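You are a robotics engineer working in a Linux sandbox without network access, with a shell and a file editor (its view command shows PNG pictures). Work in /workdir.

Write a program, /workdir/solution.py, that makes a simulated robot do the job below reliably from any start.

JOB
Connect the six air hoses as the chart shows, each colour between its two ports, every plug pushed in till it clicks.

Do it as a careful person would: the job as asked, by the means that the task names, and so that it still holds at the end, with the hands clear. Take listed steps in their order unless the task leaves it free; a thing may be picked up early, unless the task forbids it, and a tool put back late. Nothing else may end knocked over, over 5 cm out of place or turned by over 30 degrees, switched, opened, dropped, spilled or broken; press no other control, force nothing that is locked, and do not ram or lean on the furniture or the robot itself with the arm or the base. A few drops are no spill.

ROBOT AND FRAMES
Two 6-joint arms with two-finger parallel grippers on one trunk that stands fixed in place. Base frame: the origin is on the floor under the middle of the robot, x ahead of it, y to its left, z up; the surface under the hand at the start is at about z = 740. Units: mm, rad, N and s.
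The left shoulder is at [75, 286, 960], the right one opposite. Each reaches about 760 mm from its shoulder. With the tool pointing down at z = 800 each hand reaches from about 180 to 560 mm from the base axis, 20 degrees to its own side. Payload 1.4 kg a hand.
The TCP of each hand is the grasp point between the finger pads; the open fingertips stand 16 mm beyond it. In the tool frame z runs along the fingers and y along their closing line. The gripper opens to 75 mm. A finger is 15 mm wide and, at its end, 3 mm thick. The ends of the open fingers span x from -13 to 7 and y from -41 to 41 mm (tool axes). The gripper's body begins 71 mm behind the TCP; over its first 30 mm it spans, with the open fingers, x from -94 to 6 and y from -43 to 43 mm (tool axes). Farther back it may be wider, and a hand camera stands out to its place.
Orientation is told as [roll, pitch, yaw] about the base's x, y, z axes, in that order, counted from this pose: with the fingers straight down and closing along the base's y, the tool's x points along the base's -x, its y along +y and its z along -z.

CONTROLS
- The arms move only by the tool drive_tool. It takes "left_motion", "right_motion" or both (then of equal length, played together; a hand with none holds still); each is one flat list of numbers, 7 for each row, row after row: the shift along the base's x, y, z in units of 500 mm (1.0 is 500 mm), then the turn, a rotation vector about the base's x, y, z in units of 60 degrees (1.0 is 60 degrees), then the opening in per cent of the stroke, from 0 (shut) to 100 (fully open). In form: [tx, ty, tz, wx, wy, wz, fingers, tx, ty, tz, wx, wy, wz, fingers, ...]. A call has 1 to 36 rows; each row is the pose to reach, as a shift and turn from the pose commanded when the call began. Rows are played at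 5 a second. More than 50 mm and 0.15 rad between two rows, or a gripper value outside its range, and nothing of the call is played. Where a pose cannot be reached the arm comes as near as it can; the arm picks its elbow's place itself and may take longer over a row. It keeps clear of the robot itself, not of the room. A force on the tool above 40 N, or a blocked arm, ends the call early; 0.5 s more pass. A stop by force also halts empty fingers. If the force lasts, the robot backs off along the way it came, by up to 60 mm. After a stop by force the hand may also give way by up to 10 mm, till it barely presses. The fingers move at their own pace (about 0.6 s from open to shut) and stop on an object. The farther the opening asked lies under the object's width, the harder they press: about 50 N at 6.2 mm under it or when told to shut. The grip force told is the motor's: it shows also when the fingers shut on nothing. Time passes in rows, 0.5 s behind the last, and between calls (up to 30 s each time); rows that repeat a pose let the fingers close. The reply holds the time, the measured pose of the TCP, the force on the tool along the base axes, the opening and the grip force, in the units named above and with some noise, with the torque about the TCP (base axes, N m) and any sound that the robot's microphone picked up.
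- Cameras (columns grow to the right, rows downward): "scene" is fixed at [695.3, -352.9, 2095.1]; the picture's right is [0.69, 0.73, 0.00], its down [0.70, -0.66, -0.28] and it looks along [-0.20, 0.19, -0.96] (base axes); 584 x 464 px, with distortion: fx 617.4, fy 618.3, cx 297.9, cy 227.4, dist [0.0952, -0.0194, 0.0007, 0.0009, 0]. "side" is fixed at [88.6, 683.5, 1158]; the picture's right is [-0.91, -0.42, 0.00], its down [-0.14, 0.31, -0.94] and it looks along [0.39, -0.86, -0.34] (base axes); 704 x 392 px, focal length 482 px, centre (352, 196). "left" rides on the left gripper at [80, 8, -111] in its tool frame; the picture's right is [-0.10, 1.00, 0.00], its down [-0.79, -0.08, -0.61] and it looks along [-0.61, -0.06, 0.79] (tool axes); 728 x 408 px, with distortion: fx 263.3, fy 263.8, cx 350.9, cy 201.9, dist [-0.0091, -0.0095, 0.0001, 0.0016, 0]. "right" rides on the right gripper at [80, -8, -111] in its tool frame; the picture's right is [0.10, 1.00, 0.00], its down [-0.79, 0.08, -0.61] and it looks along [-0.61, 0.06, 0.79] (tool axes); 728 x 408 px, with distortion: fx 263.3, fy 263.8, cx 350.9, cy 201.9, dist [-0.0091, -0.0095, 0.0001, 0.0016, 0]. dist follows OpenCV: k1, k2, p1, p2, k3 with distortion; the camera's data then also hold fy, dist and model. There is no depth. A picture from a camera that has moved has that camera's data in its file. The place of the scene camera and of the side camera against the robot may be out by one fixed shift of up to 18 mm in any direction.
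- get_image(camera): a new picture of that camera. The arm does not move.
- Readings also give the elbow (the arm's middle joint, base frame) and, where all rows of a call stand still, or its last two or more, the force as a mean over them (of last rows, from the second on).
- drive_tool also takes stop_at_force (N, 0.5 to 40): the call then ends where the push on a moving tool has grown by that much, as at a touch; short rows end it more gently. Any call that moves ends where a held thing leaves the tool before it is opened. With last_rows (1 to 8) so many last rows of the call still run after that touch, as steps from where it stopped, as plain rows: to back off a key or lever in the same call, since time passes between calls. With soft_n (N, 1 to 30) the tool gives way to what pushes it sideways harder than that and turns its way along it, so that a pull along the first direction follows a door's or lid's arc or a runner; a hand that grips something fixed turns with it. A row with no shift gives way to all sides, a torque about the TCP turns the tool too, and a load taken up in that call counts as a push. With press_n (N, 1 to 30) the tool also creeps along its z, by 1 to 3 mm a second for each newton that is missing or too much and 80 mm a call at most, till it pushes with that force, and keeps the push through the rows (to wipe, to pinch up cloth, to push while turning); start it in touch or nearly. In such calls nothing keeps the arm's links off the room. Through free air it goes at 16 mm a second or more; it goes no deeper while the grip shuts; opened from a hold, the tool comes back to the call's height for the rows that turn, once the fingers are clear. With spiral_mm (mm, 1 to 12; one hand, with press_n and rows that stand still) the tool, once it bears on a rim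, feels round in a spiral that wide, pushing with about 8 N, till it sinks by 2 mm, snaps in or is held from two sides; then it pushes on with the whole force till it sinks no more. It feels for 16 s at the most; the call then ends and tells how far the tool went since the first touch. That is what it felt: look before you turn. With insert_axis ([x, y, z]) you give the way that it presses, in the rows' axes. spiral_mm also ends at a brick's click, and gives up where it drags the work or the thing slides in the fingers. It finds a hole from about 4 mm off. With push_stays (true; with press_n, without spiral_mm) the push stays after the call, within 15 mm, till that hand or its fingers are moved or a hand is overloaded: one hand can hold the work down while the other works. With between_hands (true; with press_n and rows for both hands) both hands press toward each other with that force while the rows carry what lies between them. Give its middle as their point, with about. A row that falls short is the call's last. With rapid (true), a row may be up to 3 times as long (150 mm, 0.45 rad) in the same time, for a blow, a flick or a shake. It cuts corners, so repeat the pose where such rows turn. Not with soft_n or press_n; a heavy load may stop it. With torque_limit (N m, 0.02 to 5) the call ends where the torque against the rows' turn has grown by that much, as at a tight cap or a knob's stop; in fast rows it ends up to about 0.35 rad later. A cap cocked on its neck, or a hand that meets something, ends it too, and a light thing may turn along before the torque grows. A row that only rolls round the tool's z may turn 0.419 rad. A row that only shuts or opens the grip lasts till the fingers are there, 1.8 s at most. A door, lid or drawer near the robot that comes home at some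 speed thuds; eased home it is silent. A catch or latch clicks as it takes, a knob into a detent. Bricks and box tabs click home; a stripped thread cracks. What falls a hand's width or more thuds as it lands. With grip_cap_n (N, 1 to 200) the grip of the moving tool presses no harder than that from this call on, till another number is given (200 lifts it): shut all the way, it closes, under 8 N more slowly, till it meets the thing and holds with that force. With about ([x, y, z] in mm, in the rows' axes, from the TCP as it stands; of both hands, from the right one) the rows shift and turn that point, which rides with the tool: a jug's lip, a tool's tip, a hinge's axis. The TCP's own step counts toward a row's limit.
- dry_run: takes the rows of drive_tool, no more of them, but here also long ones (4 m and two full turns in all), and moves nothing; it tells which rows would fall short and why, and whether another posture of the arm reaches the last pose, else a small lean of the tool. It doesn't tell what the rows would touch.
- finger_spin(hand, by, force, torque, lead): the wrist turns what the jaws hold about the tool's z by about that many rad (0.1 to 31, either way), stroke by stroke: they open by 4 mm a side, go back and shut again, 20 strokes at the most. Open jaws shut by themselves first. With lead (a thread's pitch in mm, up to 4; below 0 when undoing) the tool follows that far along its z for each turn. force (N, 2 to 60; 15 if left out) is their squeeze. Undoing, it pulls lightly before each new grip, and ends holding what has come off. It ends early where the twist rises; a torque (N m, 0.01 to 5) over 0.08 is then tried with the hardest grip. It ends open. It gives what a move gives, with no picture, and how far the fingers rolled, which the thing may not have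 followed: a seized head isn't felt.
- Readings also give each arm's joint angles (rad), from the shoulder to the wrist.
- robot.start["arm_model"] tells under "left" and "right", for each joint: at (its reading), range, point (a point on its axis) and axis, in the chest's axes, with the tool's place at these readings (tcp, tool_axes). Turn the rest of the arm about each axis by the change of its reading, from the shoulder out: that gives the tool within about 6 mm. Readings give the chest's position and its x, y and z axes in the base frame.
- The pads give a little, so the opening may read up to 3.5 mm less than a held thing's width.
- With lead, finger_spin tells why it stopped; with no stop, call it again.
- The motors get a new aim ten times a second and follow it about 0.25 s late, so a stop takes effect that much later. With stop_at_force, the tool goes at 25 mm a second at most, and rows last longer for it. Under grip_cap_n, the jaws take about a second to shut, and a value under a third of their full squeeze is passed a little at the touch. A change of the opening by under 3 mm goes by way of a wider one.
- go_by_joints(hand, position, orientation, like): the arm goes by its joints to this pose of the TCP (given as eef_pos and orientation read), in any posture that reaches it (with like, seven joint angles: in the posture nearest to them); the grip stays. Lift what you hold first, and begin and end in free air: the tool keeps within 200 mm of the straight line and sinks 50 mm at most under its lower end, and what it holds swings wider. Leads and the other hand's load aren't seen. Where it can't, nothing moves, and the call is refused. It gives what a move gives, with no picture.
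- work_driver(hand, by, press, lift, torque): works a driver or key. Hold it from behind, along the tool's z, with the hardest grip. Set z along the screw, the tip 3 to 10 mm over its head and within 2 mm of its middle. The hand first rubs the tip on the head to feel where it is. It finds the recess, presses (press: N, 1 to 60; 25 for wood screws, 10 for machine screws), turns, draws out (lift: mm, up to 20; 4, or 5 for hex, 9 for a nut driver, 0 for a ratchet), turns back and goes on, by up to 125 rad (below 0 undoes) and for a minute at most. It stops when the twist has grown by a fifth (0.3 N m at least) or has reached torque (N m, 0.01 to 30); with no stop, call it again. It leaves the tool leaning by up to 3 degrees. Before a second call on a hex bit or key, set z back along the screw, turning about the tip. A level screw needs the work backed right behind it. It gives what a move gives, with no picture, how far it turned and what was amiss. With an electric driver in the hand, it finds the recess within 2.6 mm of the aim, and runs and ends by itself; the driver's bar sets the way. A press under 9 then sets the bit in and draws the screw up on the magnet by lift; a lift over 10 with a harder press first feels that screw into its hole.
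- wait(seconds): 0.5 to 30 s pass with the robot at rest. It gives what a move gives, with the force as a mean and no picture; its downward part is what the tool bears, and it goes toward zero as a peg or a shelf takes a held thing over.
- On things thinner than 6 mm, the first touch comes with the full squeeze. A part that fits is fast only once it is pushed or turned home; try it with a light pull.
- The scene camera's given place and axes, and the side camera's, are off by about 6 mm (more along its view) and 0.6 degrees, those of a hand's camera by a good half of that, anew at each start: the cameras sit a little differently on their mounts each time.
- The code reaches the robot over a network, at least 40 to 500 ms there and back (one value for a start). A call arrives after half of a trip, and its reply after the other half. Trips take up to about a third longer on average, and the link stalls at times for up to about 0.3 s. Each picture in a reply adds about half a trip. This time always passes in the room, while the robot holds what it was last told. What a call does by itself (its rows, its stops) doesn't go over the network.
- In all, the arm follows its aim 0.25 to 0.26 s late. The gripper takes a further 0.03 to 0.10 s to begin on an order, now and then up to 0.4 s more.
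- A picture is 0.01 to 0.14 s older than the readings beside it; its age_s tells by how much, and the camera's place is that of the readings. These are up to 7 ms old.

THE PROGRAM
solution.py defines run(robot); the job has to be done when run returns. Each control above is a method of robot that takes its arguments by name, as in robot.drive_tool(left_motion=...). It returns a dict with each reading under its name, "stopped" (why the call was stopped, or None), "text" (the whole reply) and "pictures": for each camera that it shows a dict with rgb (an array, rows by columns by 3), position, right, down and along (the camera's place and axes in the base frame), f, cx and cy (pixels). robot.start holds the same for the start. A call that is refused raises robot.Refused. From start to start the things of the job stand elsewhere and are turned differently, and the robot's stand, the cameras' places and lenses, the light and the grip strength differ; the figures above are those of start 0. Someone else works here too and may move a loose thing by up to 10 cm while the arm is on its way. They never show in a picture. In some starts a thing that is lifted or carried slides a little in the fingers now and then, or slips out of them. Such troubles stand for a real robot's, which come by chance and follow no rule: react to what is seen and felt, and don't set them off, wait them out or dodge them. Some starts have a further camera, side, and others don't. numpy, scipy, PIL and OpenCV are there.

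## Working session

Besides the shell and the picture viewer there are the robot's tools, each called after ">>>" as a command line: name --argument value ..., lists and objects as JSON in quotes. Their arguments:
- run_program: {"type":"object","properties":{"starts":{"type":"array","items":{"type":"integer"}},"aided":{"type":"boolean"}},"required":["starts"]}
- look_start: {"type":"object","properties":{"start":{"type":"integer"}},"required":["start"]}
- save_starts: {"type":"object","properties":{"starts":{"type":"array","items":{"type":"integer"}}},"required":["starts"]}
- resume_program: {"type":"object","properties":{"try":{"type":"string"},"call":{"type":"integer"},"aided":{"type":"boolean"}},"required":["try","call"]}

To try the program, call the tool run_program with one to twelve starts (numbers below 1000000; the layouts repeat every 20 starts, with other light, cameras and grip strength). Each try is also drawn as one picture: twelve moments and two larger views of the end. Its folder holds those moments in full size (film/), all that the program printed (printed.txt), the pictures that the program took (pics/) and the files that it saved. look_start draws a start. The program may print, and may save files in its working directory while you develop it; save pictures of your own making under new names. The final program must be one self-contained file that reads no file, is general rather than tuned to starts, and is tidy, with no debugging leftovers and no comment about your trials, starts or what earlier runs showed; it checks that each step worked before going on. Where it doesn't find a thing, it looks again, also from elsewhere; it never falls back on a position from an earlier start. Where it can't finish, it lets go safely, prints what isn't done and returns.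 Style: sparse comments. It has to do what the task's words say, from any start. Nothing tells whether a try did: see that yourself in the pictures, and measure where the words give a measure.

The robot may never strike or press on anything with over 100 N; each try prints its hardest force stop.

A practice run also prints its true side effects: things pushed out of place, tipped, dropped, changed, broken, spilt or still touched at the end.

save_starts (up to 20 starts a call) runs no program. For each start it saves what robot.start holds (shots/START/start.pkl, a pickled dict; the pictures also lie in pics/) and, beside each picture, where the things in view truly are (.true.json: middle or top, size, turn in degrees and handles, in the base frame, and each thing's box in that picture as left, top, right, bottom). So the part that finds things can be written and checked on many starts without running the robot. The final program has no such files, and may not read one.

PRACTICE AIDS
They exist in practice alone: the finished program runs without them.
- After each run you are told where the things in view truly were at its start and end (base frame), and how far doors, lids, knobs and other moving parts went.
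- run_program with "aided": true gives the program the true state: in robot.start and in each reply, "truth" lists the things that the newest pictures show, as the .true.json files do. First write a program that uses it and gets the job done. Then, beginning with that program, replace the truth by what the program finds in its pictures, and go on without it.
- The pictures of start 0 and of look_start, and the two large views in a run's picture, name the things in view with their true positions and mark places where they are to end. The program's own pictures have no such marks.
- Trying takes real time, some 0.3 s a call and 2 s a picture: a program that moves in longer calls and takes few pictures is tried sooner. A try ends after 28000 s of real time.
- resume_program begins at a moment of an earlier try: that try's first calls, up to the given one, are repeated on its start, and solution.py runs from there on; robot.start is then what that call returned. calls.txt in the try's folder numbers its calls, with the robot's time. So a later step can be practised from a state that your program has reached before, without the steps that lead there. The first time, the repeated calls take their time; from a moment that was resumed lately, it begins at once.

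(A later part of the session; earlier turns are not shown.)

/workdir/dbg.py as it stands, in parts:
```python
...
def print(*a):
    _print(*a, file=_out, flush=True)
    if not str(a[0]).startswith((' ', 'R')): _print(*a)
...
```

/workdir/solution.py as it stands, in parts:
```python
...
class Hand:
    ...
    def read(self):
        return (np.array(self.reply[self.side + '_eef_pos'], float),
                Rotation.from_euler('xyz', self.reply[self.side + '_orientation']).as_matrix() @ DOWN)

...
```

```bash
cd /workdir && cat src/c_trace.py src/d_hand.py src/e_plan.py
```

```text
HOSE, STEP = 350., 5.


def hose_match(views, colour, points, yaws):
    """How well each point shows a thin hose of this colour, or another that may hide it; at most 1."""
    side = 6 * heading(yaws + np.pi / 2)
    match, weight = .12, .3
    for view in views:
        uv = view.project([points, points + side, points - side])
        core, *flanks = view.sample(uv, view.maps[colour])
        hidden = view.sample(uv[0], view.maps['not ' + colour]) * (1 - core)
        sight = view.sample(uv[0], view.free) * view.inside(uv[0])
        match, weight = match + sight * (core + .45 * hidden - .5 * np.minimum(*flanks)), weight + sight
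    return match / weight


def trace(views, plug, length):
    """Beam search along the plug's hose; per step the places (x, y, z, yaw), their costs and parents."""
    bends, rises = (a.ravel() for a in np.meshgrid(np.radians([0, -8, 8, -18, 18, -32, 32]), [0, -1.8, 1.8]))
    effort = 2.2 * bends ** 2 + .04 * abs(rises)
    beam, cost, lately = np.r_[plug.at(-TAIL), plug.pose[3] + np.pi][None], np.zeros(1), np.zeros(1)
    steps = [(beam, cost, None)]
    for _ in range(int(length / STEP)):
        parent = np.repeat(np.arange(len(beam)), len(bends))
        yaw = (beam[:, 3:] + bends).ravel()
        points = beam[parent, :3] + STEP * heading(yaw)
        points[:, 2] = np.clip((beam[:, 2:3] + rises).ravel(), 3, 75)
        miss = 1 - hose_match(views, plug.colour, points, yaw)
        total, lately = (cost[:, None] + effort).ravel() + miss + 3 * (points[:, 0] > -2), .75 * lately[parent] + miss
        order = np.argsort(total + 3 * lately)
        cells = np.round(np.c_[points[order] / [2.5, 2.5, 3.6], yaw[order] / .25]).astype(int) @ [1, 500, 250000, 25000000]
        keep = order[np.sort(np.unique(cells, return_index=True)[1])[:520]]
        keep = keep[np.argsort(total[keep])]
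        beam, cost, lately = np.c_[points[keep], yaw[keep]], total[keep], lately[keep]
        steps.append((beam, cost, parent[keep]))
    return steps


def course(steps, index=0):
    """The places along one traced way, from the plug on."""
    places = []
    for beam, _, parent in steps[::-1]:
        places.append(beam[index])
        index = None if parent is None else parent[index]
    return np.array(places[::-1])


def link_cost(steps, other):
    """Mean cost of the best traced way that ends in the other plug, with its step and place in the beam."""
    best = (np.inf, 0, 0)
    for k in range(int(.9 * HOSE / STEP), len(steps)):
        beam, cost, _ = steps[k]
        miss = np.linalg.norm((beam[:, :3] - other.at(-TAIL)) * [1, 1, .5], axis=1) / STEP
        total = (cost + 2.2 * miss + 4 * (1 - np.cos(beam[:, 3] - other.pose[3]))) / k + ((k * STEP - HOSE) / 70) ** 2
        best = min(best, (total.min(), k, total.argmin()))
    return best


RACK_GUESS = np.array([525., 0, 740])
STROKE, TRUNK_X = 75., 168.
CAMERA_BACK = np.array([[104, -35, -111], [104, 35, -111]])
STIFFNESS = np.array([240, 240, 240, 26, 15, 15]) * 1e3
SLACK = np.array([.8, .8, 1.3, .002, .004, .002])


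def attitude(pitch, yaw=0., roll=0.):
    """Tool axes with the fingers leaning forward by pitch; degrees."""
    return rot(np.radians(yaw) * EZ) @ rot(np.radians(roll) * EX) @ rot(-np.radians(pitch) * EY) @ DOWN


class Arm:
    """The chain of one arm's joints, in the base frame."""

    def __init__(self, model, chest):
        self.turning = [any(axis) for axis in model['axis']]
        self.axes, self.pivots, self.rest, self.limits = (np.array(model[k], float)[self.turning]
                                                          for k in ('axis', 'point', 'at', 'range'))
        self.tcp, self.tool_axes, self.chest = np.array(model['tcp']), np.array(model['tool_axes']).T, np.array(chest)

    def chain(self, angles):
        """The tool's place and axes, and its shift and turn for a turn of each joint."""
        R, t, axes, pivots = np.eye(3), self.chest, [], []
        for axis, pivot, step in zip(self.axes, self.pivots, rot(self.axes * (angles - self.rest)[:, None])):
            axes.append(R @ axis)
            pivots.append(R @ pivot + t)
            R = R @ step
            t = pivots[-1] - R @ pivot
        p = R @ self.tcp + t
        return p, R @ self.tool_axes, np.c_[np.cross(axes, p - pivots), axes].T

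    def solve(self, angles, shift, turn):
        """Joint angles that shift and turn the tool so from the given ones, and by how much they miss."""
        p, R, J = self.chain(angles)
        goal, weight = (p + shift, turn @ R), np.r_[1, 1, 1, 200, 200, 200]
        for _ in range(40):
            miss = np.r_[goal[0] - p, turn_of(goal[1] @ R.T)] * weight
            if np.linalg.norm(miss) < .1:
                break
            A = J * weight[:, None]
            step = np.linalg.solve(A.T @ A + 200 * np.eye(6), A.T @ miss)
            angles = np.clip(angles + step * min(1, .3 / abs(step).max()), *(self.limits + [.05, -.05]).T)
            p, R, J = self.chain(angles)
        return angles, np.linalg.norm(miss)


class Hand:
    """One arm with its camera. A Kalman filter learns from each picture how far its readings are off."""

    def __init__(self, robot, side, rack):
        self.robot, self.side, self.rack = robot, side, rack
        self.sign = 1 if side == 'left' else -1
        self.reply = robot.start
        self.arm = Arm(robot.start['arm_model'][side], robot.start['chest position'])
        self.aim = self.read()
        self.opening = STROKE
        self.snapped = self.popped = False
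        view = View(robot.start['pictures'][side])
        self.told_mount = self.aim[1].T @ (view.p - self.aim[0])
        self.mount_axes = self.aim[1].T @ view.R
        self.mount = self.told_mount.copy()
        # rack origin, joint offsets, sag, camera seat (shift, turn) and the slack of the present pose
        self.error = np.zeros(24)
        self.spread = np.diag(np.r_[40, 120, 3, [.025] * 6, [.02] * 3, [3.] * 3, [.006] * 3, SLACK] ** 2)
        self.seen_from = self.aim[0]
        self.lost = True

    def read(self):
        return (np.array(self.reply[self.side + '_eef_pos'], float),
                Rotation.from_euler('xyz', self.reply[self.side + '_orientation']).as_matrix() @ DOWN)

    @property
    def angles(self):
        return np.array(self.reply[self.side + '_joint angles'], float)[self.arm.turning]

    @property
    def width(self):
        return self.reply[self.side + '_gripper_width']

    @property
    def force(self):
        return np.array(self.reply[self.side + '_contact_force'], float)

    def slopes(self, angles):
        """How the camera's shift and turn depend on the error terms."""
        _, R, J = self.arm.chain(angles)
        J[:3] -= skew(R @ self.told_mount) @ J[3:]
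        return np.c_[np.eye(6)[:, :3], J, (J * -J[2] / 300)[:, 1:4], np.kron(np.eye(2), R), np.eye(6)]

    def true_pose(self, p, R, angles):
        d = self.slopes(angles) @ self.error
        axes = rot(d[3:]) @ R
        return p + R @ self.told_mount - RACK_GUESS + d[:3] - axes @ self.mount, axes

    def pose(self):
        """Where the tool truly is, as well as that is known."""
        return self.true_pose(*self.read(), self.angles)

    def reading_for(self, p, R):
        """The reading at which the tool would truly have this pose, and by how much the arm falls short."""
        (aim_p, aim_R), angles, short = self.read(), self.angles, 0.
        for last in (False, True):
            true_p, true_R = self.true_pose(aim_p, aim_R, angles)
            aim_p, aim_R = aim_p + p - true_p, R @ true_R.T @ aim_R
            if not last:
                angles, short = self.arm.solve(angles, p - true_p, R @ true_R.T)
        return (aim_p, aim_R), short

    def outward(self, p):
        return unit((p + RACK_GUESS - self.arm.pivots[1] - self.arm.chest) * [1, 1, 0])

    def reaches(self, p, R, spare=8.):
        (aim, axes), short = self.reading_for(p + spare * self.outward(p), R)
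        camera = aim - spare * self.outward(p) + CAMERA_BACK @ axes.T
        return short < 1 and ((camera[:, 0] > TRUNK_X) | (abs(camera[:, 1]) > 280)).all()

    def loosen(self, share):
        keep = np.r_[np.ones(18), np.full(6, np.sqrt(1 - share))]
        self.error *= keep
        self.spread = self.spread * np.outer(keep, keep) + np.diag(np.r_[np.zeros(18), share * SLACK ** 2])

    def look(self):
        """A picture, placed in the rack frame, with the tool's pose as tcp and axes."""
        view = View(self.robot.get_image(camera=self.side)['pictures'][self.side])
        here = self.read()[0]
        self.loosen(min(1, .15 + np.linalg.norm(here - self.seen_from) / 100))
        self.seen_from = here
        J = self.slopes(self.angles)
        d, doubt = J @ self.error, J @ self.spread @ J.T
        p0, R0 = view.p, view.R = view.p - RACK_GUESS + d[:3], rot(d[3:]) @ view.R
        rough = np.sqrt(doubt[3:, 3:].trace()) > .012
        known = self.rack.locate(view, doubt, 190 if self.lost else 25 if rough else 4)
        if known is None and not self.lost and not rough:
            known = self.rack.locate(view, doubt, 25)
        if known is not None:
            gain = self.spread @ J.T @ np.linalg.inv(doubt)
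            self.error += gain @ np.r_[view.p - p0, turn_of(view.R @ R0.T)]
            self.spread -= gain @ (doubt - np.linalg.inv(np.linalg.inv(doubt) + known)) @ gain.T
            self.lost = False
        view.placed = known is not None
        view.axes = view.R @ self.mount_axes.T
        view.tcp = view.p - view.axes @ self.mount
        view.width = self.width
        return paint_colours(view)

    def drive(self, aims, opening=None, step=40., hold=0, **options):
        """Plays rows through the aims, which are poses in the readings' terms; False if it was stopped."""
        if opening is not None:
            self.opening = opening
        path, (p0, R0) = [], self.aim
        for p, R in aims:
            turn = turn_of(R @ R0.T)
            count = max(1, int(np.ceil(max(np.linalg.norm(p - p0) / step, np.linalg.norm(turn) / .13))))
            path += [(p0 + (p - p0) * k / count, rot(turn * k / count) @ R0) for k in range(1, count + 1)]
            p0, R0 = p, R
        path += path[-1:] * hold
        for first in range(0, len(path), 36):
            rows = [np.r_[(p - self.aim[0]) / 500, turn_of(R @ self.aim[1].T) * 3 / np.pi, self.opening / STROKE * 100]
                    for p, R in path[first:first + 36]]
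            self.reply = self.robot.drive_tool(**{self.side + '_motion': np.ravel(rows).tolist()}, **options)
            self.aim = path[first + len(rows) - 1]
            heard = ' '.join(line for line in self.reply['text'].splitlines() if line.startswith('heard'))
            self.snapped |= 'snap' in heard or 'click' in heard
            self.popped |= 'pop' in heard
            if self.reply['stopped']:
                self.aim = self.read()
                return False
        return True

    def lag(self):
        p, R = self.read()
        return np.r_[self.aim[0] - p, turn_of(self.aim[1] @ R.T)]

    def go(self, *poses, **options):
        return self.drive([self.reading_for(p, R)[0] for p, R in poses], **options)

    def travel(self, *aims, **options):
        """Goes through free air, where a large lag can only mean that the aim was lost track of."""
        for _ in range(3):
            if self.drive(aims, **options) and np.linalg.norm(self.lag() * [1, 1, 1, 200, 200, 200]) < 10:
                return True
            self.aim, aims = self.read(), aims[-1:]
        return False

    def fly(self, *poses, **options):
        return self.travel(*[self.reading_for(p, R)[0] for p, R in poses], **options)

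    def look_from(self, p, opening):
        """A picture with the tool upright at p, or as near to it as the arm gets at ease."""
        p, step = np.array(p, float), 12 * self.outward(p)
        for _ in range(12):
            if self.reading_for(p + step, attitude(0))[1] < 1:
                break
            p = p - step
        self.fly((p, attitude(0)), opening=opening, step=48)
        return self.look()

    def steered(self, p, R):
        """The aim that brings the tool to a near pose if it goes on trailing as it does now."""
        true_p, true_R = self.pose()
        return self.aim[0] + p - true_p, R @ true_R.T @ self.aim[1]

    def steer(self, p, R, step=6., **options):
        return self.drive([self.steered(p, R)], step=step, **options)

    def shift(self, by, **options):
        return self.drive([(self.aim[0] + by, self.aim[1])], **options)

    def grip(self, opening):
        return self.drive([self.aim], opening=opening, hold=1)

    def pressing(self, aim, depth, force, at):
        """The aim that keeps the soft arm depth ahead of the given one while a point of the tool pushes with force."""
        _, R, J = self.arm.chain(self.angles)
        give = J @ (force * J.T @ np.r_[EX, np.cross(R @ at, EX)] / STIFFNESS)
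        return aim[0] + depth * EX + give[:3], rot(give[3:]) @ aim[1]

    def push(self, aim):
        """Pushes ahead. The robot may drop an aim that leads very far, which shows as the force going."""
        if not self.drive([aim], step=5):
            return False
        here = self.read()
        if np.linalg.norm(self.lag()[:3]) > 85 and self.drive([self.aim]) and self.force[0] > -10:
            print('R dropped aim')  # dbg
            self.aim = here
        return True

    def gauge_fingers(self, views):
        """Finds the camera's seat on the hand from where the fingertips show."""
        tips = [(view, side, uv) for view in views for side, uv in finger_tips(view, self.mount)]
        if len(tips) < 3 or np.ptp([side * view.width / 2 for view, side, _ in tips]) < 50:
            return False

        def misses(mount):
            return np.ravel([view.pixels(((FINGER_TIP + [0, view.width / 2, 0]) * [1, side, 1] - mount) @ self.mount_axes) - uv
                             for view, side, uv in tips])

        fit = least_squares(lambda m: np.r_[misses(m), (m - self.told_mount) / 15], self.mount, loss='soft_l1', f_scale=.4)
        if np.sort(abs(misses(fit.x)))[max(5, len(tips) * 3 // 2 - 1)] > 1.:
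            return False
        self.mount = fit.x
        return True


PITCH, RISE, SIGHT_X = 28., 15.7, -300.
CORNER = np.array([6., 0, 15.5])
BLADE_Z, BLADE_FRONT, BLADE_THICK = [-56, -48, -15, 16], [-94, -58, -32, -9], [25, 23, 8.5, 3]


def blade_points(opening):
    """Points in the tool frame that fill the open fingers and the gap between them."""
    points = []
    for z in (14.5, 10, 5, 0, -6, -12, -18, -25, -32, -39):
        for x in np.arange(6, np.interp(z, BLADE_Z, BLADE_FRONT) - 1, -5):
            points += [(x, side * y, z) for side in (1, -1)
                       for y in np.arange(opening / 2 + np.interp(z, BLADE_Z, BLADE_THICK) - .5, 1, -2.5)]
    return np.array(points)


def hull_points(opening):
    """Points on the outside of the fingers, the gripper's body and its camera (tool frame)."""
< truncated lines 323-343 >
....max(depth, (0, -1)), 0)


def rest_pose(port, x, y):
    """How the loose end of a hose in this port settles when let go at (x, y): the bow springs open."""
    way = np.sign(PORTS[PARTNER[port]] - PORTS[port])
    aside = np.maximum((y - PORTS[port]) * way, np.interp(-x, [25, 42, 62, 90, 130, 170], [50, 88, 113, 128, 148, 160]))
    yaw = way * np.radians(.2 * aside - .36 * x - 20)
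    return np.stack(np.broadcast_arrays(x, PORTS[port] + way * aside, RADIUS, yaw, 0), -1)


def landing(plug, port):
    """Where the other end of a loose hose is drawn to when this plug goes into the port."""
    way = np.sign(PORTS[PARTNER[port]] - PORTS[port])
    x, y, _ = plug.p + 60 * way * heading(plug.pose[3] + np.pi / 2)
    return rest_pose(port, min(-25, x * np.clip(.3 + .0045 * way * (y - PORTS[port]), .3, 1)), y)


def nearness(poses, points, reach):
    """For plugs at the poses, how near each point is to where the fingers would take them; at most 1."""
    grip = (poses[..., :3] - 8 * heading(poses[..., 3]))[..., None, :2]
    return np.exp(-(np.linalg.norm(grip - points[:, :2], axis=-1) / reach) ** 2)


def hindrance(poses, line):
    """How much the line's hose, once connected, is in the way of plugs at the poses. It is stiff near its ports."""
    a, b = PORTS[line[1]], PORTS[line[2]]
    middle, size = np.array([-36, (a + b) / 2]), np.array([195 - .36 * abs(a - b), abs(a - b) / 2])
    bow = np.vstack([[-15, a], middle + size * heading(np.linspace(.5, 1.5, 31) * np.pi)[:, :2], [-15, b]])
    enclosed = np.linalg.norm((poses[..., :2] - middle) / size, axis=-1) < 1
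    return (nearness(poses, bow, 26) * np.interp(bow[:, 0], [-110, -50], [2.5, 8])).max(-1) + enclosed


class Scene:
    """Pictures of one moment, and the loose plugs in them with their hoses."""

    def __init__(self, views, filled, colours=COLOURS):
        self.views, self.filled, self.traces, self.ways = views, set(filled), {}, {}
        self.seated = {port: seated(port) for port in filled}
        found = [plug for plug in find_plugs(views, colours)
                 if plug.score > .42 and self.is_loose(plug) and self.traced(plug)[12][1][0] < 9]
        self.plugs = [plug for plug in found if plug.score > .6 or not any(
            self.lies_on(plug, other) and (other.score > plug.score or not self.lies_on(other, plug)) for other in found)]

    def lies_on(self, plug, other):
        """Whether what looks like a plug is only a piece of the other plug or of its hose."""
        way = self.way(other)[:24]
        along = abs(np.cos(way[:, 3] - plug.pose[3])) > .85
        return plug.colour == other.colour and (along & (np.linalg.norm(way[:, :3] - plug.p, axis=1) < 8)).any()

    def is_loose(self, plug):
        return all(np.linalg.norm(plug.p - other.p) > 13 for other in self.seated.values())

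    def traced(self, plug):
        if plug not in self.traces:
            self.traces[plug] = trace(self.views, plug, 1.1 * HOSE)
        return self.traces[plug]

    def way(self, plug):
        """Places (x, y, z, yaw) along the plug's hose, from the plug on."""
        if plug not in self.ways:
            self.ways[plug] = course(self.traced(plug)[:int(.95 * HOSE / STEP)])
        return self.ways[plug]

    def is_left(self, plug):
        """Whether the plug is the left one of its hose, laid as a plain U that opens to the rack."""
        others = [other for other in self.plugs if other.colour == plug.colour and other is not plug]
        links = [self.link(plug, other) for other in others] + [(.6, self.way(plug)[:int(.8 * HOSE / STEP)])]
        doubt, way = min(links, key=lambda link: link[0])
        if others and doubt == .6 and way[:, 0].min() < SIGHT_X:
            other = min(others, key=lambda other: np.linalg.norm(other.p - plug.p))
            return np.cross(other.p - plug.p, plug.axis + other.axis)[2] > 0
        return way[-1, 3] > way[0, 3]

    def link(self, plug, other):
        """The doubt that both plugs are on one hose, traced from either end, and its way from the first."""
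        (cost, step, index), back = link_cost(self.traced(plug), other), link_cost(self.traced(other), plug)
        way = (course(self.traced(plug)[:step + 1], index) if cost < back[0] else
               course(self.traced(other)[:back[1] + 1], back[2])[::-1] + [0, 0, 0, np.pi])
        return min(cost, back[0]) + max(0, .55 - min(plug.score, other.score)), way

    def mate(self, port, before, alone=False):
        """The loose end of the hose in this port and how doubtful it is; plugs that lie as before are less likely."""
        plug = self.seated[port]
        loose = [other for other in self.plugs if other.colour == plug.colour]
        ends = loose + [other for other in self.seated.values() if other.colour == plug.colour and other is not plug]
        doubts = np.array([self.link(other, plug)[0] for other in loose] + [np.inf])
        if len(ends) == 3 and loose:
            rest = np.array([min(self.link(*(end for end in ends if end is not other))[0], .8) for other in loose])
            doubts[:-1] += rest - rest.min()
        doubts[:-1] += [.12 * any(np.linalg.norm(other.p - old.p) < 3.5 for old in before) for other in loose]
        clear = [k for k, other in enumerate(loose) if alone and other.score > .68]
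        if len(clear) == 1:
            doubts[np.arange(len(doubts)) != clear[0]] = np.inf
        elif doubts.min() > .4:
            end = course(self.traced(plug)[:int(HOSE / STEP) + 1])[-1]
            guess = np.r_[end[:2] + TAIL * heading(end[3])[:2], max(end[2], RADIUS), end[3], 0]
            loose.append(fit_plug(self.views, plug.colour, guess, [9, 9, 4, .3, .15]))
            if self.is_loose(loose[-1]) and all(np.linalg.norm(loose[-1].p - other.p) > 8 for other in loose[:-1]):
                doubts[-1] = self.link(loose[-1], plug)[0] + .1
        if np.isinf(doubts.min()):
            return np.inf, None
        other = loose[doubts.argmin()]
        if doubts.min() < .6 or other not in self.plugs:
            self.ways[other] = self.link(other, plug)[1]
        return doubts.min(), other

    def clutter(self, points, plug, length):
        """For each point, how surely a hose or plug is there, apart from this plug and a length of its hose."""
        shape, points = points.shape[:-1], points.reshape(-1, 3)
        own = np.vstack([plug.at(np.array([NOSE, BODY])), self.way(plug)[:int(length / STEP), :3]])
        seen, least = np.zeros((len(COLOURS), len(points))), np.ones((len(COLOURS), len(points)))
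        for view in self.views:
            scale = view.K[0, 0] / max((plug.p - view.p) @ view.R[:, 2], 100)
            line = np.round(np.clip(view.project(own), -1e4, 1e4)).astype(np.int32)
            mask = np.zeros(view.free.shape, np.uint8)
            cv2.polylines(mask, [line], False, 1, int(scale * 7 + 2))
            cv2.polylines(mask, [line[1:3]], False, 1, int(scale * 15 + 2))
            uv = view.project(points)
            sight = view.sample(uv, view.free) * view.inside(uv)
            clear = sight * (1 - view.sample(uv, mask.astype(np.float32)))
            ground_x = view.p[0] + (points[:, 0] - view.p[0]) * view.p[2] / np.maximum(view.p[2] - points[:, 2], 1)
            for k, colour in enumerate(COLOURS):
                value = view.sample(uv, view.maps[colour])
                valid = clear if colour in (plug.colour, 'black') else sight
                least[k] = np.minimum(least[k], np.maximum(value, 1 - valid))
                seen[k] = np.maximum(seen[k], value * valid * ((ground_x < -9) | (colour == 'red')))
        return np.clip(np.minimum(seen, least).max(0) * 2 - .6, 0, 1).reshape(shape)

    def cover(self, plug, part, along, aside):
        """A map round the part of what lies or hangs higher than it."""
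        column = mesh(along, aside, np.arange(RADIUS + 7, 58 - min(part.p[2], 30), 4))
        return self.clutter(part.p + column @ rot(-part.pose[3] * EZ), plug, max(150, part.behind + 20)).max(2)

    def way_out(self, plug, grasp):
        """The level shift that draws the gripped part out from under other hoses and off the rack."""
        part, along, aside = grasp.part, np.arange(-87, 49, 3.), np.arange(-60, 61, 3.)
        cover = cv2.blur(self.cover(plug, part, along, aside), (9, 19))[9:-9, 4:-4].ravel()
        shifts = mesh(along - 18, aside, [0])[9:-9, 4:-4].reshape(-1, 3)
        costs = 45 * cover + np.linalg.norm(shifts + (18 if part.score else 45) * EX, axis=1) / 14
        shifts = shifts @ rot(-part.pose[3] * EZ)
        x = grasp.p[0] + shifts[:, 0]
        costs += (x + 75).clip(0) / 2 + (-210 - x).clip(0) / 10 + (-shifts @ grasp.entry).clip(0) / 150
        return shifts[costs.argmin()]

    def entries(self, plug, part, port):
        """Places beside a part where shut fingers can come down, as level offsets, and their costs."""
        along, aside = np.arange(-57, 49, 3.), np.arange(-45, 46, 3.)
        cover = self.cover(plug, part, along, aside)
        cover = .6 * cv2.blur(cover, (5, 7)) + .4 * cv2.blur(cover, (7, 9))
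        offsets = mesh(along + 3, aside, [0])[4:-4:2, 3:-3:2].reshape(-1, 3)
        costs = 22 * cover[4:-4:2, 3:-3:2].ravel() + np.linalg.norm(offsets, axis=1) / 14 + offsets[:, 0].clip(0) / 40
        offsets = offsets @ rot(-part.pose[3] * EZ)
        return offsets, costs + (offsets[:, 1] * np.sign(part.p[1] - PORTS[port])).clip(0) / 40

    def rated(self, plug, port, grasps):
        """The grasps with the best entry and the cost of each, cheapest first."""
        points = [grasp.p + BLADES[grasp.opening] @ grasp.R.T for grasp in grasps]
        cells, index = np.unique(np.round(np.vstack(points) / 1.5), axis=0, return_inverse=True)
        own = max(150, grasps[-1].part.behind + 20)
        met = np.split(self.clutter(cells * 1.5, plug, own)[index.ravel()], np.cumsum([len(p) for p in points]))
        entries = {part: self.entries(plug, part, port) for part in {grasp.part for grasp in grasps}}
        for grasp, hits, places in zip(grasps, met, points):
            firmness = (np.interp(places[:, 2] - grasp.part.p[2], [8, 20], [1, .03])
                        + np.interp(places[:, 0], [-95, -50], [0, .15]))
            grasp.met = (hits * firmness).sum()
            grasp.hit = intrusion(grasp.p + np.vstack([HULLS[grasp.opening], HULLS[0]]) @ grasp.R.T, self.filled)
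            offsets, costs = entries[grasp.part]
            best = np.argsort(costs)[:30]
            hulls = grasp.p + RISE * EZ + offsets[best, None] + HULLS[0] @ grasp.R.T
            costs = costs[best] + 4 * intrusion(hulls, self.filled)
            grasp.entry = offsets[best[costs.argmin()]]
            grasp.way_in = costs.min()  # dbg
            grasp.cost += grasp.met + 7 * grasp.hit + costs.min()
        return sorted(grasps, key=lambda grasp: grasp.cost)

    def plug_grasps(self, plug, port):
        """Grasps with which the plug can be pushed home."""
        return self.rated(plug, port, [
            Grasp(plug, along, pitch, roll, opening, aside, .3 * (along < -10) + .6 * (pitch > PITCH) + abs(roll) / 12 + extra)
            for along in (-10, -13) for pitch in (PITCH, 34) for roll in (0, -14, 14)
            for opening, aside, extra in ((24, 0, 0), (18, 0, .4), (21, 3, .8), (21, -3, .8))])

    def holds(self, plug, port):
        """Grasps on the plug or on its hose with which it can be laid elsewhere."""
        way = self.way(plug)
        parts = [(plug, along, max(0, .5 - plug.score) * 30) for along in (-10, -2)]
        for k in range(4, min(36, len(way) - 2), 2):
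            chord = way[k - 2] - way[k + 2]
            part = Plug(plug.colour, [*way[k, :3], np.arctan2(chord[1], chord[0]), 0], 0., TAIL + k * STEP)
            parts.append((part, -7, 1 + k / 6 + 4 * abs(np.sin(chord[3])) + max(0, part.p[2] - 22) / 2))
        return self.rated(plug, port, [Grasp(part, along, pitch, 0, 21, 0, cost + (pitch > 12) * .5, turned)
                                       for part, along, cost in parts for pitch in (12, PITCH) for turned in (False, True)])

    def spots(self, plug, port, behind, used):
        """Poses for laying the plug down in the clear before its port, held so far behind it; best first."""
        low, high = np.sort([PORTS[port], plug.p[1]]) + [-100, 100]
        corner = np.array([-250, low - 60])
        cover = self.clutter(mesh(np.arange(-250, 0, 4), np.arange(low - 60, high + 60, 4), np.arange(3, 56, 4)), plug, 250)
        cover = np.maximum(cover[..., :5].max(2), .5 * cover.max(2))
        xs, ys = np.arange(-170, -62, 12), np.arange(low, high, 12)
        if PARTNER[port] in self.filled:
            spots = rest_pose(PARTNER[port], xs[:, None], ys).reshape(-1, 5)
        else:
            spots = mesh(xs, ys, [RADIUS], np.radians(np.arange(-90, 91, 30)), [0]).reshape(-1, 5)
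        room = mesh(np.arange(-40 - behind, 33, 4), np.arange(-18, 19, 4), [0]).reshape(-1, 3)
        places = spots[:, None, :2] + (room @ rot(-spots[:, 3:4] * EZ))[..., :2]
        covered = ndimage.map_coordinates(cover, np.moveaxis((places - corner) / 4, 2, 0), order=1)
        costs = (40 * np.average(covered, 1, np.interp(room[:, 0], [-50, -25], [.4, 1])) + 1.5 * abs(spots[:, 3])
                 + np.hypot(spots[:, 0] + 105, spots[:, 1] - PORTS[port]) / 60
                 + np.linalg.norm(spots[:, :2] - plug.p[:2], axis=1) / 160 + self.hindered(spots))
        for spot in used:
            costs += 4 * np.exp(-(np.linalg.norm(spots[:, :2] - spot[:2], axis=1) / 35) ** 2)
        return spots[np.argsort(costs)]

    def hindered(self, poses):
        return sum(hindrance(poses, line) for line in CHART if self.filled >= set(line[1:]))


class Grasp:
    """The tool's pose on a plug or a piece of hose: where along it the fingertips come, and how the tool leans."""

    def __init__(self, part, along, pitch, roll, opening, aside, cost, turned=False):
        self.along, self.pitch, self.roll, self.opening, self.aside = along, pitch, roll, opening, aside
        self.cost, self.turned = cost, turned
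        self.entry = self.exit = np.zeros(3)
        self.put_on(part)

    def put_on(self, part):
        self.part = part
        frame = rot(part.pose[3] * EZ) @ rot(-part.pose[4] * EY) @ rot(np.pi * self.turned * EZ)
        self.R = frame @ attitude(self.pitch, 0, self.roll)
        corner = part.p + frame @ rot(np.radians(self.roll) * EX) @ [self.along, self.aside, -6.2]
        lowest = corner[2] - abs(self.R[2, 1]) * (self.opening / 2 + 1.5)
        self.p = corner - self.R @ CORNER - self.R[:, 2] * max(0, .3 - lowest)

    def laying(self, plug, spot):
        """The tool's pose that brings the plug, held so, to the spot."""
        turn = rot((spot[3] - plug.pose[3]) * EZ)
        place = spot[:2] + (turn @ (self.part.p - plug.p))[:2]
        part = Plug(plug.colour, [*place, RADIUS + 1.5, self.part.pose[3] + spot[3] - plug.pose[3], 0])
        laid = Grasp(part, self.along, self.pitch, 0, self.opening, 0, 0, self.turned)
        return laid.p, laid.R
```

```bash
cd /workdir && cat src/f_job.py
```

```text
HELD, NOSE_BIAS = 12.4, np.array([.6, 0, -1.1])


def twin_of(line):
    return next((other for other in CHART if other[0] == line[0] and other != line), None)


class Job:
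    def __init__(self, robot):
        self.rack = Rack()
        self.hands = [Hand(robot, side, self.rack) for side in ('left', 'right')]
        self.hand = self.hands[1]
        self.faults = robot.Refused, ValueError
        self.order = CHART
        self.places = {line: (PORTS[line[1]] + PORTS[line[2]]) / 2 for line in CHART}
        self.troubles = {line: 0 for line in CHART}
        self.moves = {line: 0 for line in CHART}
        self.spots = {port: [] for port in PORTS}
        self.before = {colour: [] for colour in COLOURS}
        self.presses = {port: 0 for port in PORTS}
        self.missed, self.out = [], {}

    def park(self, hand):
        p, R = hand.read()
        rise = [(p + [np.clip(330 - p[0], -30, 30), 0, 890 - p[2]], R)] if p[2] < 880 else []
        hand.travel(*rise, (np.array([330, 350. * hand.sign, 1000]), attitude(0)), step=48)

    def use(self, hand):
        if hand is not self.hand:
            self.park(self.hand)
        self.hand = hand
        return hand

    def by_side(self, y):
        """The hands, the nearer to this place first; the working hand is favoured."""
        y = y - self.hands[0].error[1]
        return sorted(self.hands, key=lambda hand: -hand.sign * y - 45 * (hand is self.hand))

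    def prepare(self, hand):
        """Finds the rack with this hand's camera, and the fingertips in its picture."""
        self.use(hand)
        for x, y, z, pitch in ((380, 120, 900, 18), (350, 40, 910, 20), (380, 200, 900, 18), (400, 80, 930, 10)):
            hand.travel((np.array([x, y * hand.sign, z], float), attitude(pitch)), opening=0)
            if hand.look().placed:
                break
        else:
            return False
        views = []
        for x, y, z in ((-150, 330, 150), (-110, 400, 140), (-190, 250, 160), (-170, 150, 170), (-140, 380, 190)):
            views.append(hand.look_from([x, y * hand.sign, z], STROKE))
            hand.grip(35)
            views.append(hand.look())
            if hand.gauge_fingers(views):
                break
        print(' fingers', len(views), hand.mount, hand.told_mount)  # dbg
        return True

    def survey(self, y, x=-180.):
        """Pictures from four sides of a place; ports that they show bare count as free again."""
        TAG[0] = 'survey'  # dbg
        y = np.clip(y, -290, 290)
        hand = self.use(self.by_side(y)[0])
        side = 1 if hand.pose()[0][1] > y else -1
        views = [hand.look_from([x + ahead, y + aside * side, z], 0)
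                 for ahead, aside, z in ((50, 85, 160), (-48, 60, 175), (-48, -85, 175), (50, -60, 160))]
        views = [view for view in views if view.placed] or views
        for line in CHART:
            for port in self.rack.filled & set(line[1:]):
                if self.rack.bareness(views, port) - max(0, plug_score(views, line[0], seated(port).pose[None], .4)[0]) > .36:
                    print('R bare', port)  # dbg
                    self.rack.filled.remove(port)
                    self.places[line] = PORTS[port]
        return views

    def inspect(self):
        """Looks at all ports and pushes home the plugs that a tug has drawn out a little; True if there were none."""
        filled, popped = set(self.rack.filled), any(hand.popped for hand in self.hands)
        for hand in self.hands:
            hand.popped = False
        views = [view for y in np.array([290, 95, -290, -95]) * self.hand.sign for view in self.survey(y)]
        gauged = {port: standing_out(views, port) for port in PORTS if port in self.rack.filled}
        print(' depths', ' '.join('%s %.1f (%.2f)' % (port, *g) for port, g in gauged.items()))  # dbg
        if popped and filled == self.rack.filled:
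            self.rack.filled -= {port for port, (_, clearness) in gauged.items() if clearness < .2}
        self.out = {port: out for port, (out, clearness) in gauged.items() if out > 1.4 and clearness >= .2}
        crept = [port for port in self.out if self.presses[port] < 2]
        for port in crept:
            self.press_home(port, self.out[port])
        return not crept

    def locate_hoses(self, views):
        """Notes where each hose lies, and the order in which they get least in each other's way."""
        scene = Scene(views, [])
        plugs = {}
        for colour in COLOURS:
            lines = [line for line in CHART if line[0] == colour]
            found = sorted([plug for plug in scene.plugs if plug.colour == colour][:2 * len(lines)], key=lambda p: -p.p[1])
            if len(found) >= 2 * len(lines) - 1:
                plugs[lines[-1]], plugs[lines[0]] = found[-2:], found[:2]
        ways = {line: np.vstack([[plug.p, *scene.way(plug)[:40, :3]] for plug in plugs[line]]) for line in plugs}
        costs = {line: [] for line in CHART}
        for line in plugs:
            self.places[line] = np.mean([plug.p[1] for plug in plugs[line]])
            for plug in plugs[line]:
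                poses = np.array([plug.pose, landing(plug, self.ports(line, False)[int(scene.is_left(plug))])])
                costs[line].append({other: (hindrance(poses, other).sum(),
                                            nearness(poses, ways[other], 16).max(1) @ [5, 3] if other in ways else 0)
                                    for other in CHART if other != line})
        self.order = min(permutations(CHART), key=lambda order: sum(
            min((sum(option[other][other in order[k:]] for other in option) for option in costs[line]), default=0)
            for k, line in enumerate(order)))
        print(' places', list(self.places.values()), [line[1] for line in self.order])  # dbg

    def ports(self, line, filled):
        return sorted((port for port in line[1:] if (port in self.rack.filled) == filled), key=PORTS.get) if line else []

    def options(self, scene, line):
        """The loose plugs in the scene that may go to a port of this line, each with its port."""
        free, twin = self.ports(line, False), twin_of(line)
        loose, twin_free = [plug for plug in scene.plugs if plug.colour == line[0]], self.ports(twin, False)
        print(' loose', [np.r_[plug.pose, plug.score] for plug in loose])  # dbg
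        if len(free) == 1:
            doubt, plug = scene.mate(self.ports(line, True)[0], self.before[line[0]] if twin_free else [], not twin_free)
            print(' mate', doubt, plug and plug.pose, plug and plug.score)  # dbg
            if doubt < (.6 if twin_free else .8) + .025 * self.troubles[line]:
                return [(plug, free[0])]
            return [(plug, free[0]) for plug in loose[:1] if not twin_free]
        if len(twin_free) == 1:
            doubt, taken = scene.mate(self.ports(twin, True)[0], [])
            loose = [plug for plug in loose if plug is not taken and (
                doubt < .6 or any(scene.link(plug, other)[0] < .4 for other in loose if other is not plug))]
        elif twin_free:
            loose = [plug for plug in loose
                     if abs(plug.p[1] - self.places[line]) < abs(plug.p[1] - self.places[twin]) + 30]
        return [(plug, free[int(scene.is_left(plug))]) for plug in loose if free]

    def seek(self, line):
        """Looks where the hose was last, then from elsewhere; gives the scene and the options in it."""
        y = self.places[line]
        for y, x in ((y, -180), (y + 45, -160), (y - 45, -200), (240, -180), (0, -180), (-240, -180)):
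            scene = Scene(self.survey(y, x), self.rack.filled, [line[0]])
            options = self.options(scene, line)
            if options:
                return scene, options
        return None, []

    def hand_for(self, grasp, port, to_port):
        """A hand that reaches the grasp and, if asked, the port."""
        for hand in self.by_side((grasp.p[1] + 2 * PORTS[port]) / 3):
            if hand.reaches(grasp.p, grasp.R) and (
                    not to_port or hand.reaches(np.array([-24., PORTS[port], 55]), attitude(grasp.pitch), spare=14)):
                return hand

    def cheapest(self, grasps, port, connect, extra):
        """The best of the grasps that a hand reaches, as cost, grasp and hand."""
        costs = [grasp.cost + extra + 6 * sum(np.linalg.norm(grasp.p - place) < 12 for place in self.missed) for grasp in grasps]
        for cost, k, to_port in sorted((cost + 4 * (not to_port), k, to_port)
                                       for k, cost in enumerate(costs) for to_port in {True, connect}):
            hand = self.hand_for(grasps[k], port, to_port)
            if hand:
                g = grasps[k]; print(' plan', port, connect, hand.side, 'part', g.part.pose, 'score %.2f cost %.1f met %.1f hit %.1f in %.1f' % (g.part.score, cost, g.met, g.hit, g.way_in), g.along, g.pitch, g.roll, g.opening, g.aside, g.turned, 'entry', g.entry)  # dbg
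                return cost, grasps[k], hand
        return np.inf, None, None

    def aim_again(self, hand, grasp, spread):
        """Looks, and moves the grasp to where its plug now shows; False if it doesn't show."""
        view, part = hand.look(), grasp.part
        if not part.score:
            return True
        plug = fit_plug([view], part.colour, part.pose, [spread, spread, .8, .04 * spread, .03], .8)
        print(' refit', plug.pose, '%.2f' % plug.score)  # dbg
        if plug.score < .5:
            pushed = fit_plug([view], part.colour, part.pose, [6, 6, 1.5, .25, .1], .8)
            print(' wide', pushed.pose, '%.2f' % pushed.score)  # dbg
            if pushed.score > max(.55, plug.score + .15):
                plug = pushed
        if plug.score > .42:
            grasp.put_on(plug)
        return plug.score > .3

    def pick(self, hand, grasp):
        """Comes down shut, slides over the part so that hanging hoses go aside, opens and grips."""
        TAG[0] = 'pick'  # dbg
        above = grasp.p + grasp.entry
        hand.fly((above + [-10, 0, 100], grasp.R), (above + 57 * EZ, grasp.R), opening=0)
        if not self.aim_again(hand, grasp, 2):
            return False
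        if not hand.steer(grasp.p + grasp.entry + RISE * EZ, grasp.R, step=12):
            return False
        if grasp.entry.any() and not hand.steer(grasp.p + RISE * EZ, grasp.R):
            return False
        hand.grip(grasp.opening)
        self.aim_again(hand, grasp, 2.5 if grasp.entry.any() else 1.2)
        if np.linalg.norm((hand.pose()[0] - grasp.p)[:2]) > 2.5:
            hand.steer(grasp.p + RISE * EZ, grasp.R)
        print(' beside', hand.pose()[0] - grasp.p)  # dbg
        if np.linalg.norm((hand.pose()[0] - grasp.p)[:2]) > 5 or not hand.steer(grasp.p, grasp.R):
            return False
        short = hand.pose()[0] - grasp.p
        print(' short', short, hand.force)  # dbg
        if np.linalg.norm(short) > 6:
            return False
        if hand.force[2] > 15:
            hand.shift(1.5 * EZ)
        elif short[2] > 1 and hand.force[2] < 10:
            hand.shift(-min(short[2], 3) * EZ)
        if not hand.grip(0 if grasp.part.score else 2):
            hand.grip(hand.opening)
        hand.look()  # dbg
        print(' width', hand.width)  # dbg
        return abs(hand.width - HELD) < 1 if grasp.part.score else 3.2 < hand.width < 8

    def lifted(self, hand, grasp):
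        """The way out from under other hoses and up."""
        p, R = hand.pose()
        p = p + grasp.exit + 4 * EZ
        return [(p, R), (np.r_[p[:2], 85], R)]

    def insert(self, hand, grasp, port):
        """Carries the held plug to the port and pushes it in till it snaps."""
        TAG[0] = 'insert ' + port  # dbg
        p, R = hand.pose()
        nose = R.T @ (grasp.part.at(NOSE) - p) * [1, 0, 1] + NOSE_BIAS
        print(' nose', nose)  # dbg
        R, hole = attitude(grasp.pitch), np.array([0, PORTS[port], HOLE_Z])

        def at(x, y=0., z=0.):
            return hole + [x, y, z] - R @ nose, R

        def nose_at():
            p, axes = hand.pose()
            return p + axes @ nose - hole

        if not hand.go(*self.lifted(hand, grasp), at(-35, 0, 28), at(-24), at(-15), step=25):
            return False
        for _ in range(3):
            if np.linalg.norm(nose_at()[1:]) < 11 or np.linalg.norm(hand.lag()[:3]) > 40:
                break
            print('R heldoff', nose_at())  # dbg
            if not hand.drive([hand.steered(*at(x, 0, z)) for x, z in ((-35, 20), (-24, 0), (-15, 0))], step=12):
                return False
        hand.snapped = False
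        tries, depths = [(0, 0), (0, 2.2), (0, -2.2), (2.2, 0), (-2.2, 0), (0, 5.5)], {}
        while tries:
            y, z = tries.pop(0)
            hand.look()
            if abs(hand.width - HELD) > 1.2 or np.linalg.norm(nose_at()[1:]) > 16:
                return False
            hand.steer(*at(-8, y, z), step=4)
            hand.steer(*at(-3, y, z), step=3)
            hand.look()
            print(' nose at', nose_at())  # dbg
            if np.linalg.norm(nose_at()[1:] - [y, z]) > 4:
                return False
            aim = hand.steered(*at(0, y, z))
            hand.drive([hand.pressing(aim, 2, 1, nose), hand.pressing(aim, 8, 10, nose)], step=4)
            depths[y, z] = nose_at()[0]
            in_hole = min(6.6, min(depths.values()) + 3.8)
            entered = depths[y, z] > in_hole
            print(' entered', nose_at())  # dbg
            for force in (23, 28, 33) * int(entered):
                if hand.snapped or nose_at()[0] > 22 or not hand.push(hand.pressing(aim, 12, force, nose)):
                    break
                print(' pushed', nose_at(), force, hand.snapped)  # dbg
            if hand.snapped:
                hand.drive([hand.pressing(aim, 12, 0, nose)], step=15)
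                return True
            hand.go(at(0, y, z), at(-20, y, z), at(-14), step=12)
            if entered:
                break
            if max(depths.values()) > in_hole:
                tries.insert(0, max(depths, key=depths.get))
        return False

    def press_home(self, port, out):
        """Grips the plug where it stands in its port and pushes it in again."""
        TAG[0] = 'press ' + port  # dbg
        self.presses[port] += 1
        grasp = Grasp(seated(port, out), -13, PITCH, 0, 24, 0, 0)
        hand = self.use(self.hand_for(grasp, port, True) or self.by_side(PORTS[port])[0])
        if hand.fly((grasp.p + [-40, 0, 95], grasp.R), (grasp.p + [-8, 0, 40], grasp.R), opening=grasp.opening):
            for above in (RISE, 0):
                hand.look()
                hand.steer(grasp.p + above * EZ, grasp.R)
            print(' beside', hand.pose()[0] - grasp.p)  # dbg
            if np.linalg.norm(hand.pose()[0] - grasp.p) < 5 and hand.grip(0) and abs(hand.width - HELD) < 1:
                aim, nose = hand.aim, grasp.R.T @ (grasp.part.at(NOSE) - grasp.p)
                if hand.push(hand.pressing(aim, out + 1, 26, nose)):
                    hand.drive([hand.pressing(aim, out, 0, nose)], step=15)
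        print('R press', port, hand.side[0], 'out %.1f' % out, hand.width)  # dbg
        self.let_go(hand, 23)

    def lay_down(self, hand, plug, grasp, spots, line):
        """Lays the plug, held by the grasp, at the first of the spots that its hose and the arm allow; gives that spot."""
        TAG[0] = 'lay'  # dbg
        way = self.lifted(hand, grasp)
        (x, y, _), R = way[0]
        p, leash = np.array([np.clip(-170, x - 50, x), y, 22]), .8 * (HOSE + TAIL - grasp.part.behind)
        anchors = [np.array([-BODY - TAIL, PORTS[name], 22]) for name in self.ports(line, True)]
        for anchor in anchors:
            p = anchor + (p - anchor) * min(1, leash / np.linalg.norm(p - anchor))
        for spot in spots[:400]:
            pose = grasp.laying(plug, spot)
            if (abs(turn_of(pose[1] @ R.T)[2]) < 2.4 and all(np.linalg.norm(pose[0] - anchor) < leash for anchor in anchors)
                    and not intrusion(pose[0] + HULLS[24] @ pose[1].T, self.rack.filled) and hand.reaches(*pose)):
                p, R = pose
                print(' spot', spot)  # dbg
                break
        if hand.go(*way, (np.r_[p[:2], 85], R), (p + 12 * EZ, R), step=25, stop_at_force=14):
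            hand.steer(p, R)
        else:
            self.lower(hand)
        return spot

    def lower(self, hand):
        p, R = hand.pose()
        hand.go((np.r_[min(p[0], -80), p[1:]], R), (np.r_[min(p[0], -80), p[1], min(p[2], 30)], R), stop_at_force=10)

    def let_go(self, hand, opening):
        """Opens, draws back, and shuts on the air to make sure that nothing came along."""
        for opening in (opening, 55, STROKE):
            hand.grip(opening)
            p, R = hand.pose()
            way = [(p - 45 * R[:, 2], R), (np.r_[min(p[0] - 40, -90), p[1], 140], R)]
            hand.go(*way if p[0] > -70 or hand.reaches(*way[1]) else [(np.r_[p[:2], 140], R)], step=30)
            hand.grip(0)
            if hand.width < 1.5:
                return
            print('R still held', hand.width)  # dbg
            self.lower(hand)
        hand.grip(STROKE)

    def plan(self, scene, options, line):
        """The cheapest next step, as cost, grasp, hand, plug, port and whether it connects or only moves the plug."""
        crowded = len(self.ports(twin_of(line), False)) == 2 and abs(self.places[line] - self.places[twin_of(line)]) < 220
        plans = []
        for connect in (True, False):
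            for plug, port in options:
                bias = abs(plug.p[1] - PORTS[port]) / 120 - 4 * plug.score - 4 * (crowded and port == line[2])
                if not self.ports(line, True):
                    bias += scene.hindered(landing(plug, port))
                grasps, extra = ((scene.plug_grasps(plug, port), max(0, .45 - plug.score) * 60) if connect else
                                 (scene.holds(plug, port), 6 + 3 * self.moves[line]))
                plans.append((bias, *self.cheapest(grasps, port, connect, extra), plug, port, connect))
            if min(plan[1] for plan in plans) < 7:
                break
        return min(plans, key=lambda plan: plan[0] + plan[1])[1:]

    def advance(self, line):
        """Tries to connect one more plug of the line's hose, or to lay it clear for that."""
        scene, options = self.seek(line)
        if not options:
            print('R unseen', line)  # dbg
            return False
        cost, grasp, hand, plug, port, connect = self.plan(scene, options, line)
        if not hand or cost > 6 and not self.ports(line, True) and not self.troubles[line]:
            print('R later', line, 'cost %.1f' % cost)  # dbg
            self.troubles[line] += 2
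            return False
        self.before[line[0]] = scene.plugs
        grasp.exit = scene.way_out(plug, grasp)
        print(' exit', grasp.exit)  # dbg
        place, on_plug, opening = grasp.p, grasp.part is plug, 23
        held = self.pick(self.use(hand), grasp)
        if held and connect and self.insert(hand, grasp, port):
            self.rack.filled.add(port)
            self.places[line] = (3 * PORTS[port] + sum(PORTS[name] for name in line[1:])) / 5
        else:
            self.missed.append(place)
            self.moves[line] = max(-1, self.moves[line] - 1) if connect else self.moves[line] + held
            if held and hand.width > 3.2:
                plug = grasp.part if on_plug else plug
                spots = scene.spots(plug, port, grasp.part.behind, self.spots[port])
                if connect and not self.ports(line, True):
                    spots = np.vstack([plug.pose + np.r_[grasp.exit, 0, 0], spots])
                if connect:
                    grasp.exit = -35 * EX
                self.spots[port].append(self.lay_down(hand, plug, grasp, spots, line))
                self.places[line] = (hand.pose()[0][1] + self.places[line]) / 2
                opening = 42
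        self.let_go(hand, opening)
        print('R', port, hand.side[0], 'cost %.1f' % cost, 'connect' if connect else 'move', '' if held else 'MISSED', 'in' if port in self.rack.filled else 'FAILED' if connect else '', 't=%.0f' % hand.reply['clock'], 'POP' * hand.popped)  # dbg
        return port in self.rack.filled

    def attempt(self, step, *args):
        """Takes a step; if it breaks off, puts down what is held."""
        try:
            return step(*args)
        except self.faults as fault:
            print('A step broke off:', fault)
            if self.hand.opening < 3 < self.hand.width:
                self.lower(self.hand)
            self.let_go(self.hand, 42)
            return False

    def begin(self):
        for hand in self.hands[::-1]:
            self.park(hand)
        views = []
        for hand in self.hands[::-1]:
            if not self.prepare(hand):
                print('The %s hand cannot find the rack.' % hand.side)
                return False
            views += self.survey(170 * hand.sign)
        self.locate_hoses(views)
        return True

    def connect_all(self):
        """Finishes a begun hose first, puts a troublesome one off for a while, and inspects at the end."""
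        settled = False
        for _ in range(100):
            lines = [line for line in self.order if self.ports(line, False) and self.troubles[line] < 20]
            if not lines and settled:
                break
            if not lines or any(hand.popped for hand in self.hands):
                settled = self.attempt(self.inspect)
                continue
            line = min(lines, key=lambda line: self.troubles[line] // 3 - 1.5 * len(self.ports(line, True)))
            settled = False
            if not self.attempt(self.advance, line):
                self.troubles[line] += 1


def run(robot):
    job = Job(robot)
    if any(job.attempt(job.begin) for _ in range(2)):
        job.connect_all()
    job.park(job.hand)
    for colour, *ports in CHART:
        for port in ports:
            if port not in job.rack.filled:
                print('Not done: no %s plug is in port %s.' % (colour, port))
            elif job.out.get(port, 0) > 3:
                print('Not done: the %s plug in port %s is not fully home.' % (colour, port))
```

```bash
cd /workdir && cat src/*.py | grep -v '# dbg$' > solution.py && python -c "
import ast,sys
src=open('solution.py').read()
t=ast.parse(src)
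print('ok', len(src.splitlines()))
import solution
" ; python -m pyflakes solution.py 2>&1 | head; grep -n 'TAG\|way_in\|dbg\|\.met\|\.hit\|open(' solution.py; sed -n '/^def hull_points/,/^def rest_pose/p' solution.py; cat dbg.py
```

```text
ok 1453
python3.13: No module named pyflakes
972:            grasp.met = (hits * firmness).sum()
973:            grasp.hit = intrusion(grasp.p + np.vstack([HULLS[grasp.opening], HULLS[0]]) @ grasp.R.T, self.filled)
979:            grasp.cost += grasp.met + 7 * grasp.hit + costs.min()
def hull_points(opening):
    """Points on the outside of the fingers, the gripper's body and its camera (tool frame)."""
    z = np.linspace(16, -56, 19)
    half = opening / 2 + np.interp(z, BLADE_Z, BLADE_THICK)
    points = [np.c_[np.interp(z, BLADE_Z, BLADE_FRONT), side * half * share, z] for side in (1, -1) for share in (1, .5)]
    points += [np.c_[np.full(19, 7), side * half, z] for side in (1, -1)]
    points += [mesh(np.linspace(-94, 6, 6), np.linspace(-45, 45, 7), [-71]), mesh([60, 82, 104], [-30, 0, 30], [-88])]
    return np.vstack([part.reshape(-1, 3) for part in points])


BLADES = {opening: blade_points(opening) for opening in (18, 21, 24)}
HULLS = {opening: hull_points(opening) for opening in (0, 18, 21, 24)}


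def intrusion(points, filled):
    """How deep the points come into the table, the rack or the plugs in its ports."""
    x, y, z = np.moveaxis(points, -1, 0)
    top = np.where(abs(y) < 115, 99, np.where(abs(abs(y) - 300) < 25, 120, 0))
    depth = [-z - 1, np.minimum.reduce([x + 8, 332 - abs(y), 8 - z]), np.minimum.reduce([x + 3, 328 - abs(y), 77 - z]),
             np.minimum(x - 6, top - z)]
    stub = np.interp(x, [-66, -43, -37], [0, 2, 8])
    depth += [np.minimum(stub, RADIUS + 1.5 - np.hypot(y - PORTS[port], z - HOLE_Z)) for port in filled]
    return np.maximum(np.max(depth, (0, -1)), 0)


def rest_pose(port, x, y):


import pickle, time
LOG = []; DR = []
_out = open('debug.txt', 'w')
_print = print
def print(*a):
    _print(*a, file=_out, flush=True)
    if not str(a[0]).startswith((' ', 'R')): _print(*a)
np.set_printoptions(precision=2, suppress=True, linewidth=200)
def rpy(R): return np.degrees(Rotation.from_matrix(R @ DOWN).as_euler('xyz'))
_look, _drive = Hand.look, Hand.drive
_log = open('log.pkl', 'wb')
def keep(d): pickle.dump(d, _log); _log.flush(); LOG.append(0)
def look(self, *a, **k):
    t = time.process_time()
    v = _look(self, *a, **k)
    keep(dict(n=len(LOG), side=self.side, rgb=cv2.imencode('.png', v.rgb.astype(np.uint8))[1], view={k: x for k, x in v.__dict__.items() if k not in ('rgb', 'maps', 'free')}, mount=self.mount.copy(),
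                    reply={k: x for k, x in self.reply.items() if k not in ('pictures', 'arm_model')}, filled=set(self.rack.filled), error=self.error.copy(), tag=TAG[0], truth=TRUTH[0]))
    print('  look', len(LOG) - 1, 'call', CALLS[0], self.side, 'marks', None if v.marks is None else len(v.marks[0]), 'tcp', v.tcp, rpy(v.axes), 'slack', self.error[18:21], self.error[21:] * 57.3, 'cpu %.1f' % (time.process_time() - t))
    return v
def drive(self, aims, *a, **k):
    ok = _drive(self, aims, *a, **k)
    r = self.reply; p, R = self.pose()
    extra = [l for l in r['text'].split('\n') if not l.startswith(('left_', 'right_', 'chest', 'clock', 'left joints', 'right joints', 'stop'))]
    print('  drive call', CALLS[0], 't=%.1f' % r['clock'], self.side, 'at', p, rpy(R), 'lag', self.lag()[:3], self.lag()[3:] * 57.3, 'F', self.force, 'w', self.width, r[self.side + '_finger_force'], k or '', (r['stopped'] or '')[:90], extra or '')
    return ok
Hand.look, Hand.drive = look, drive
TAG = ['']; CALLS = [0]; TRUTH = [None]
class Spy:
    def __init__(s, r): s._r = r
    def __getattr__(s, n):
        f = getattr(s._r, n)
        if n not in ('drive_tool', 'get_image', 'wait', 'dry_run', 'go_by_joints'): return f
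        def g(**k):
            out = f(**k); CALLS[0] += 1
            if out.get('truth'): TRUTH[0] = out['truth']
            if out.get("clock", 0) > 2000: raise SystemError('dev time cap')
            return out
        return g
_run = run
def run(robot):
    try:
        _run(Spy(robot))
    finally:
        import resource; print(' rss', resource.getrusage(0).ru_maxrss // 1024, 'cpu', time.process_time())
```

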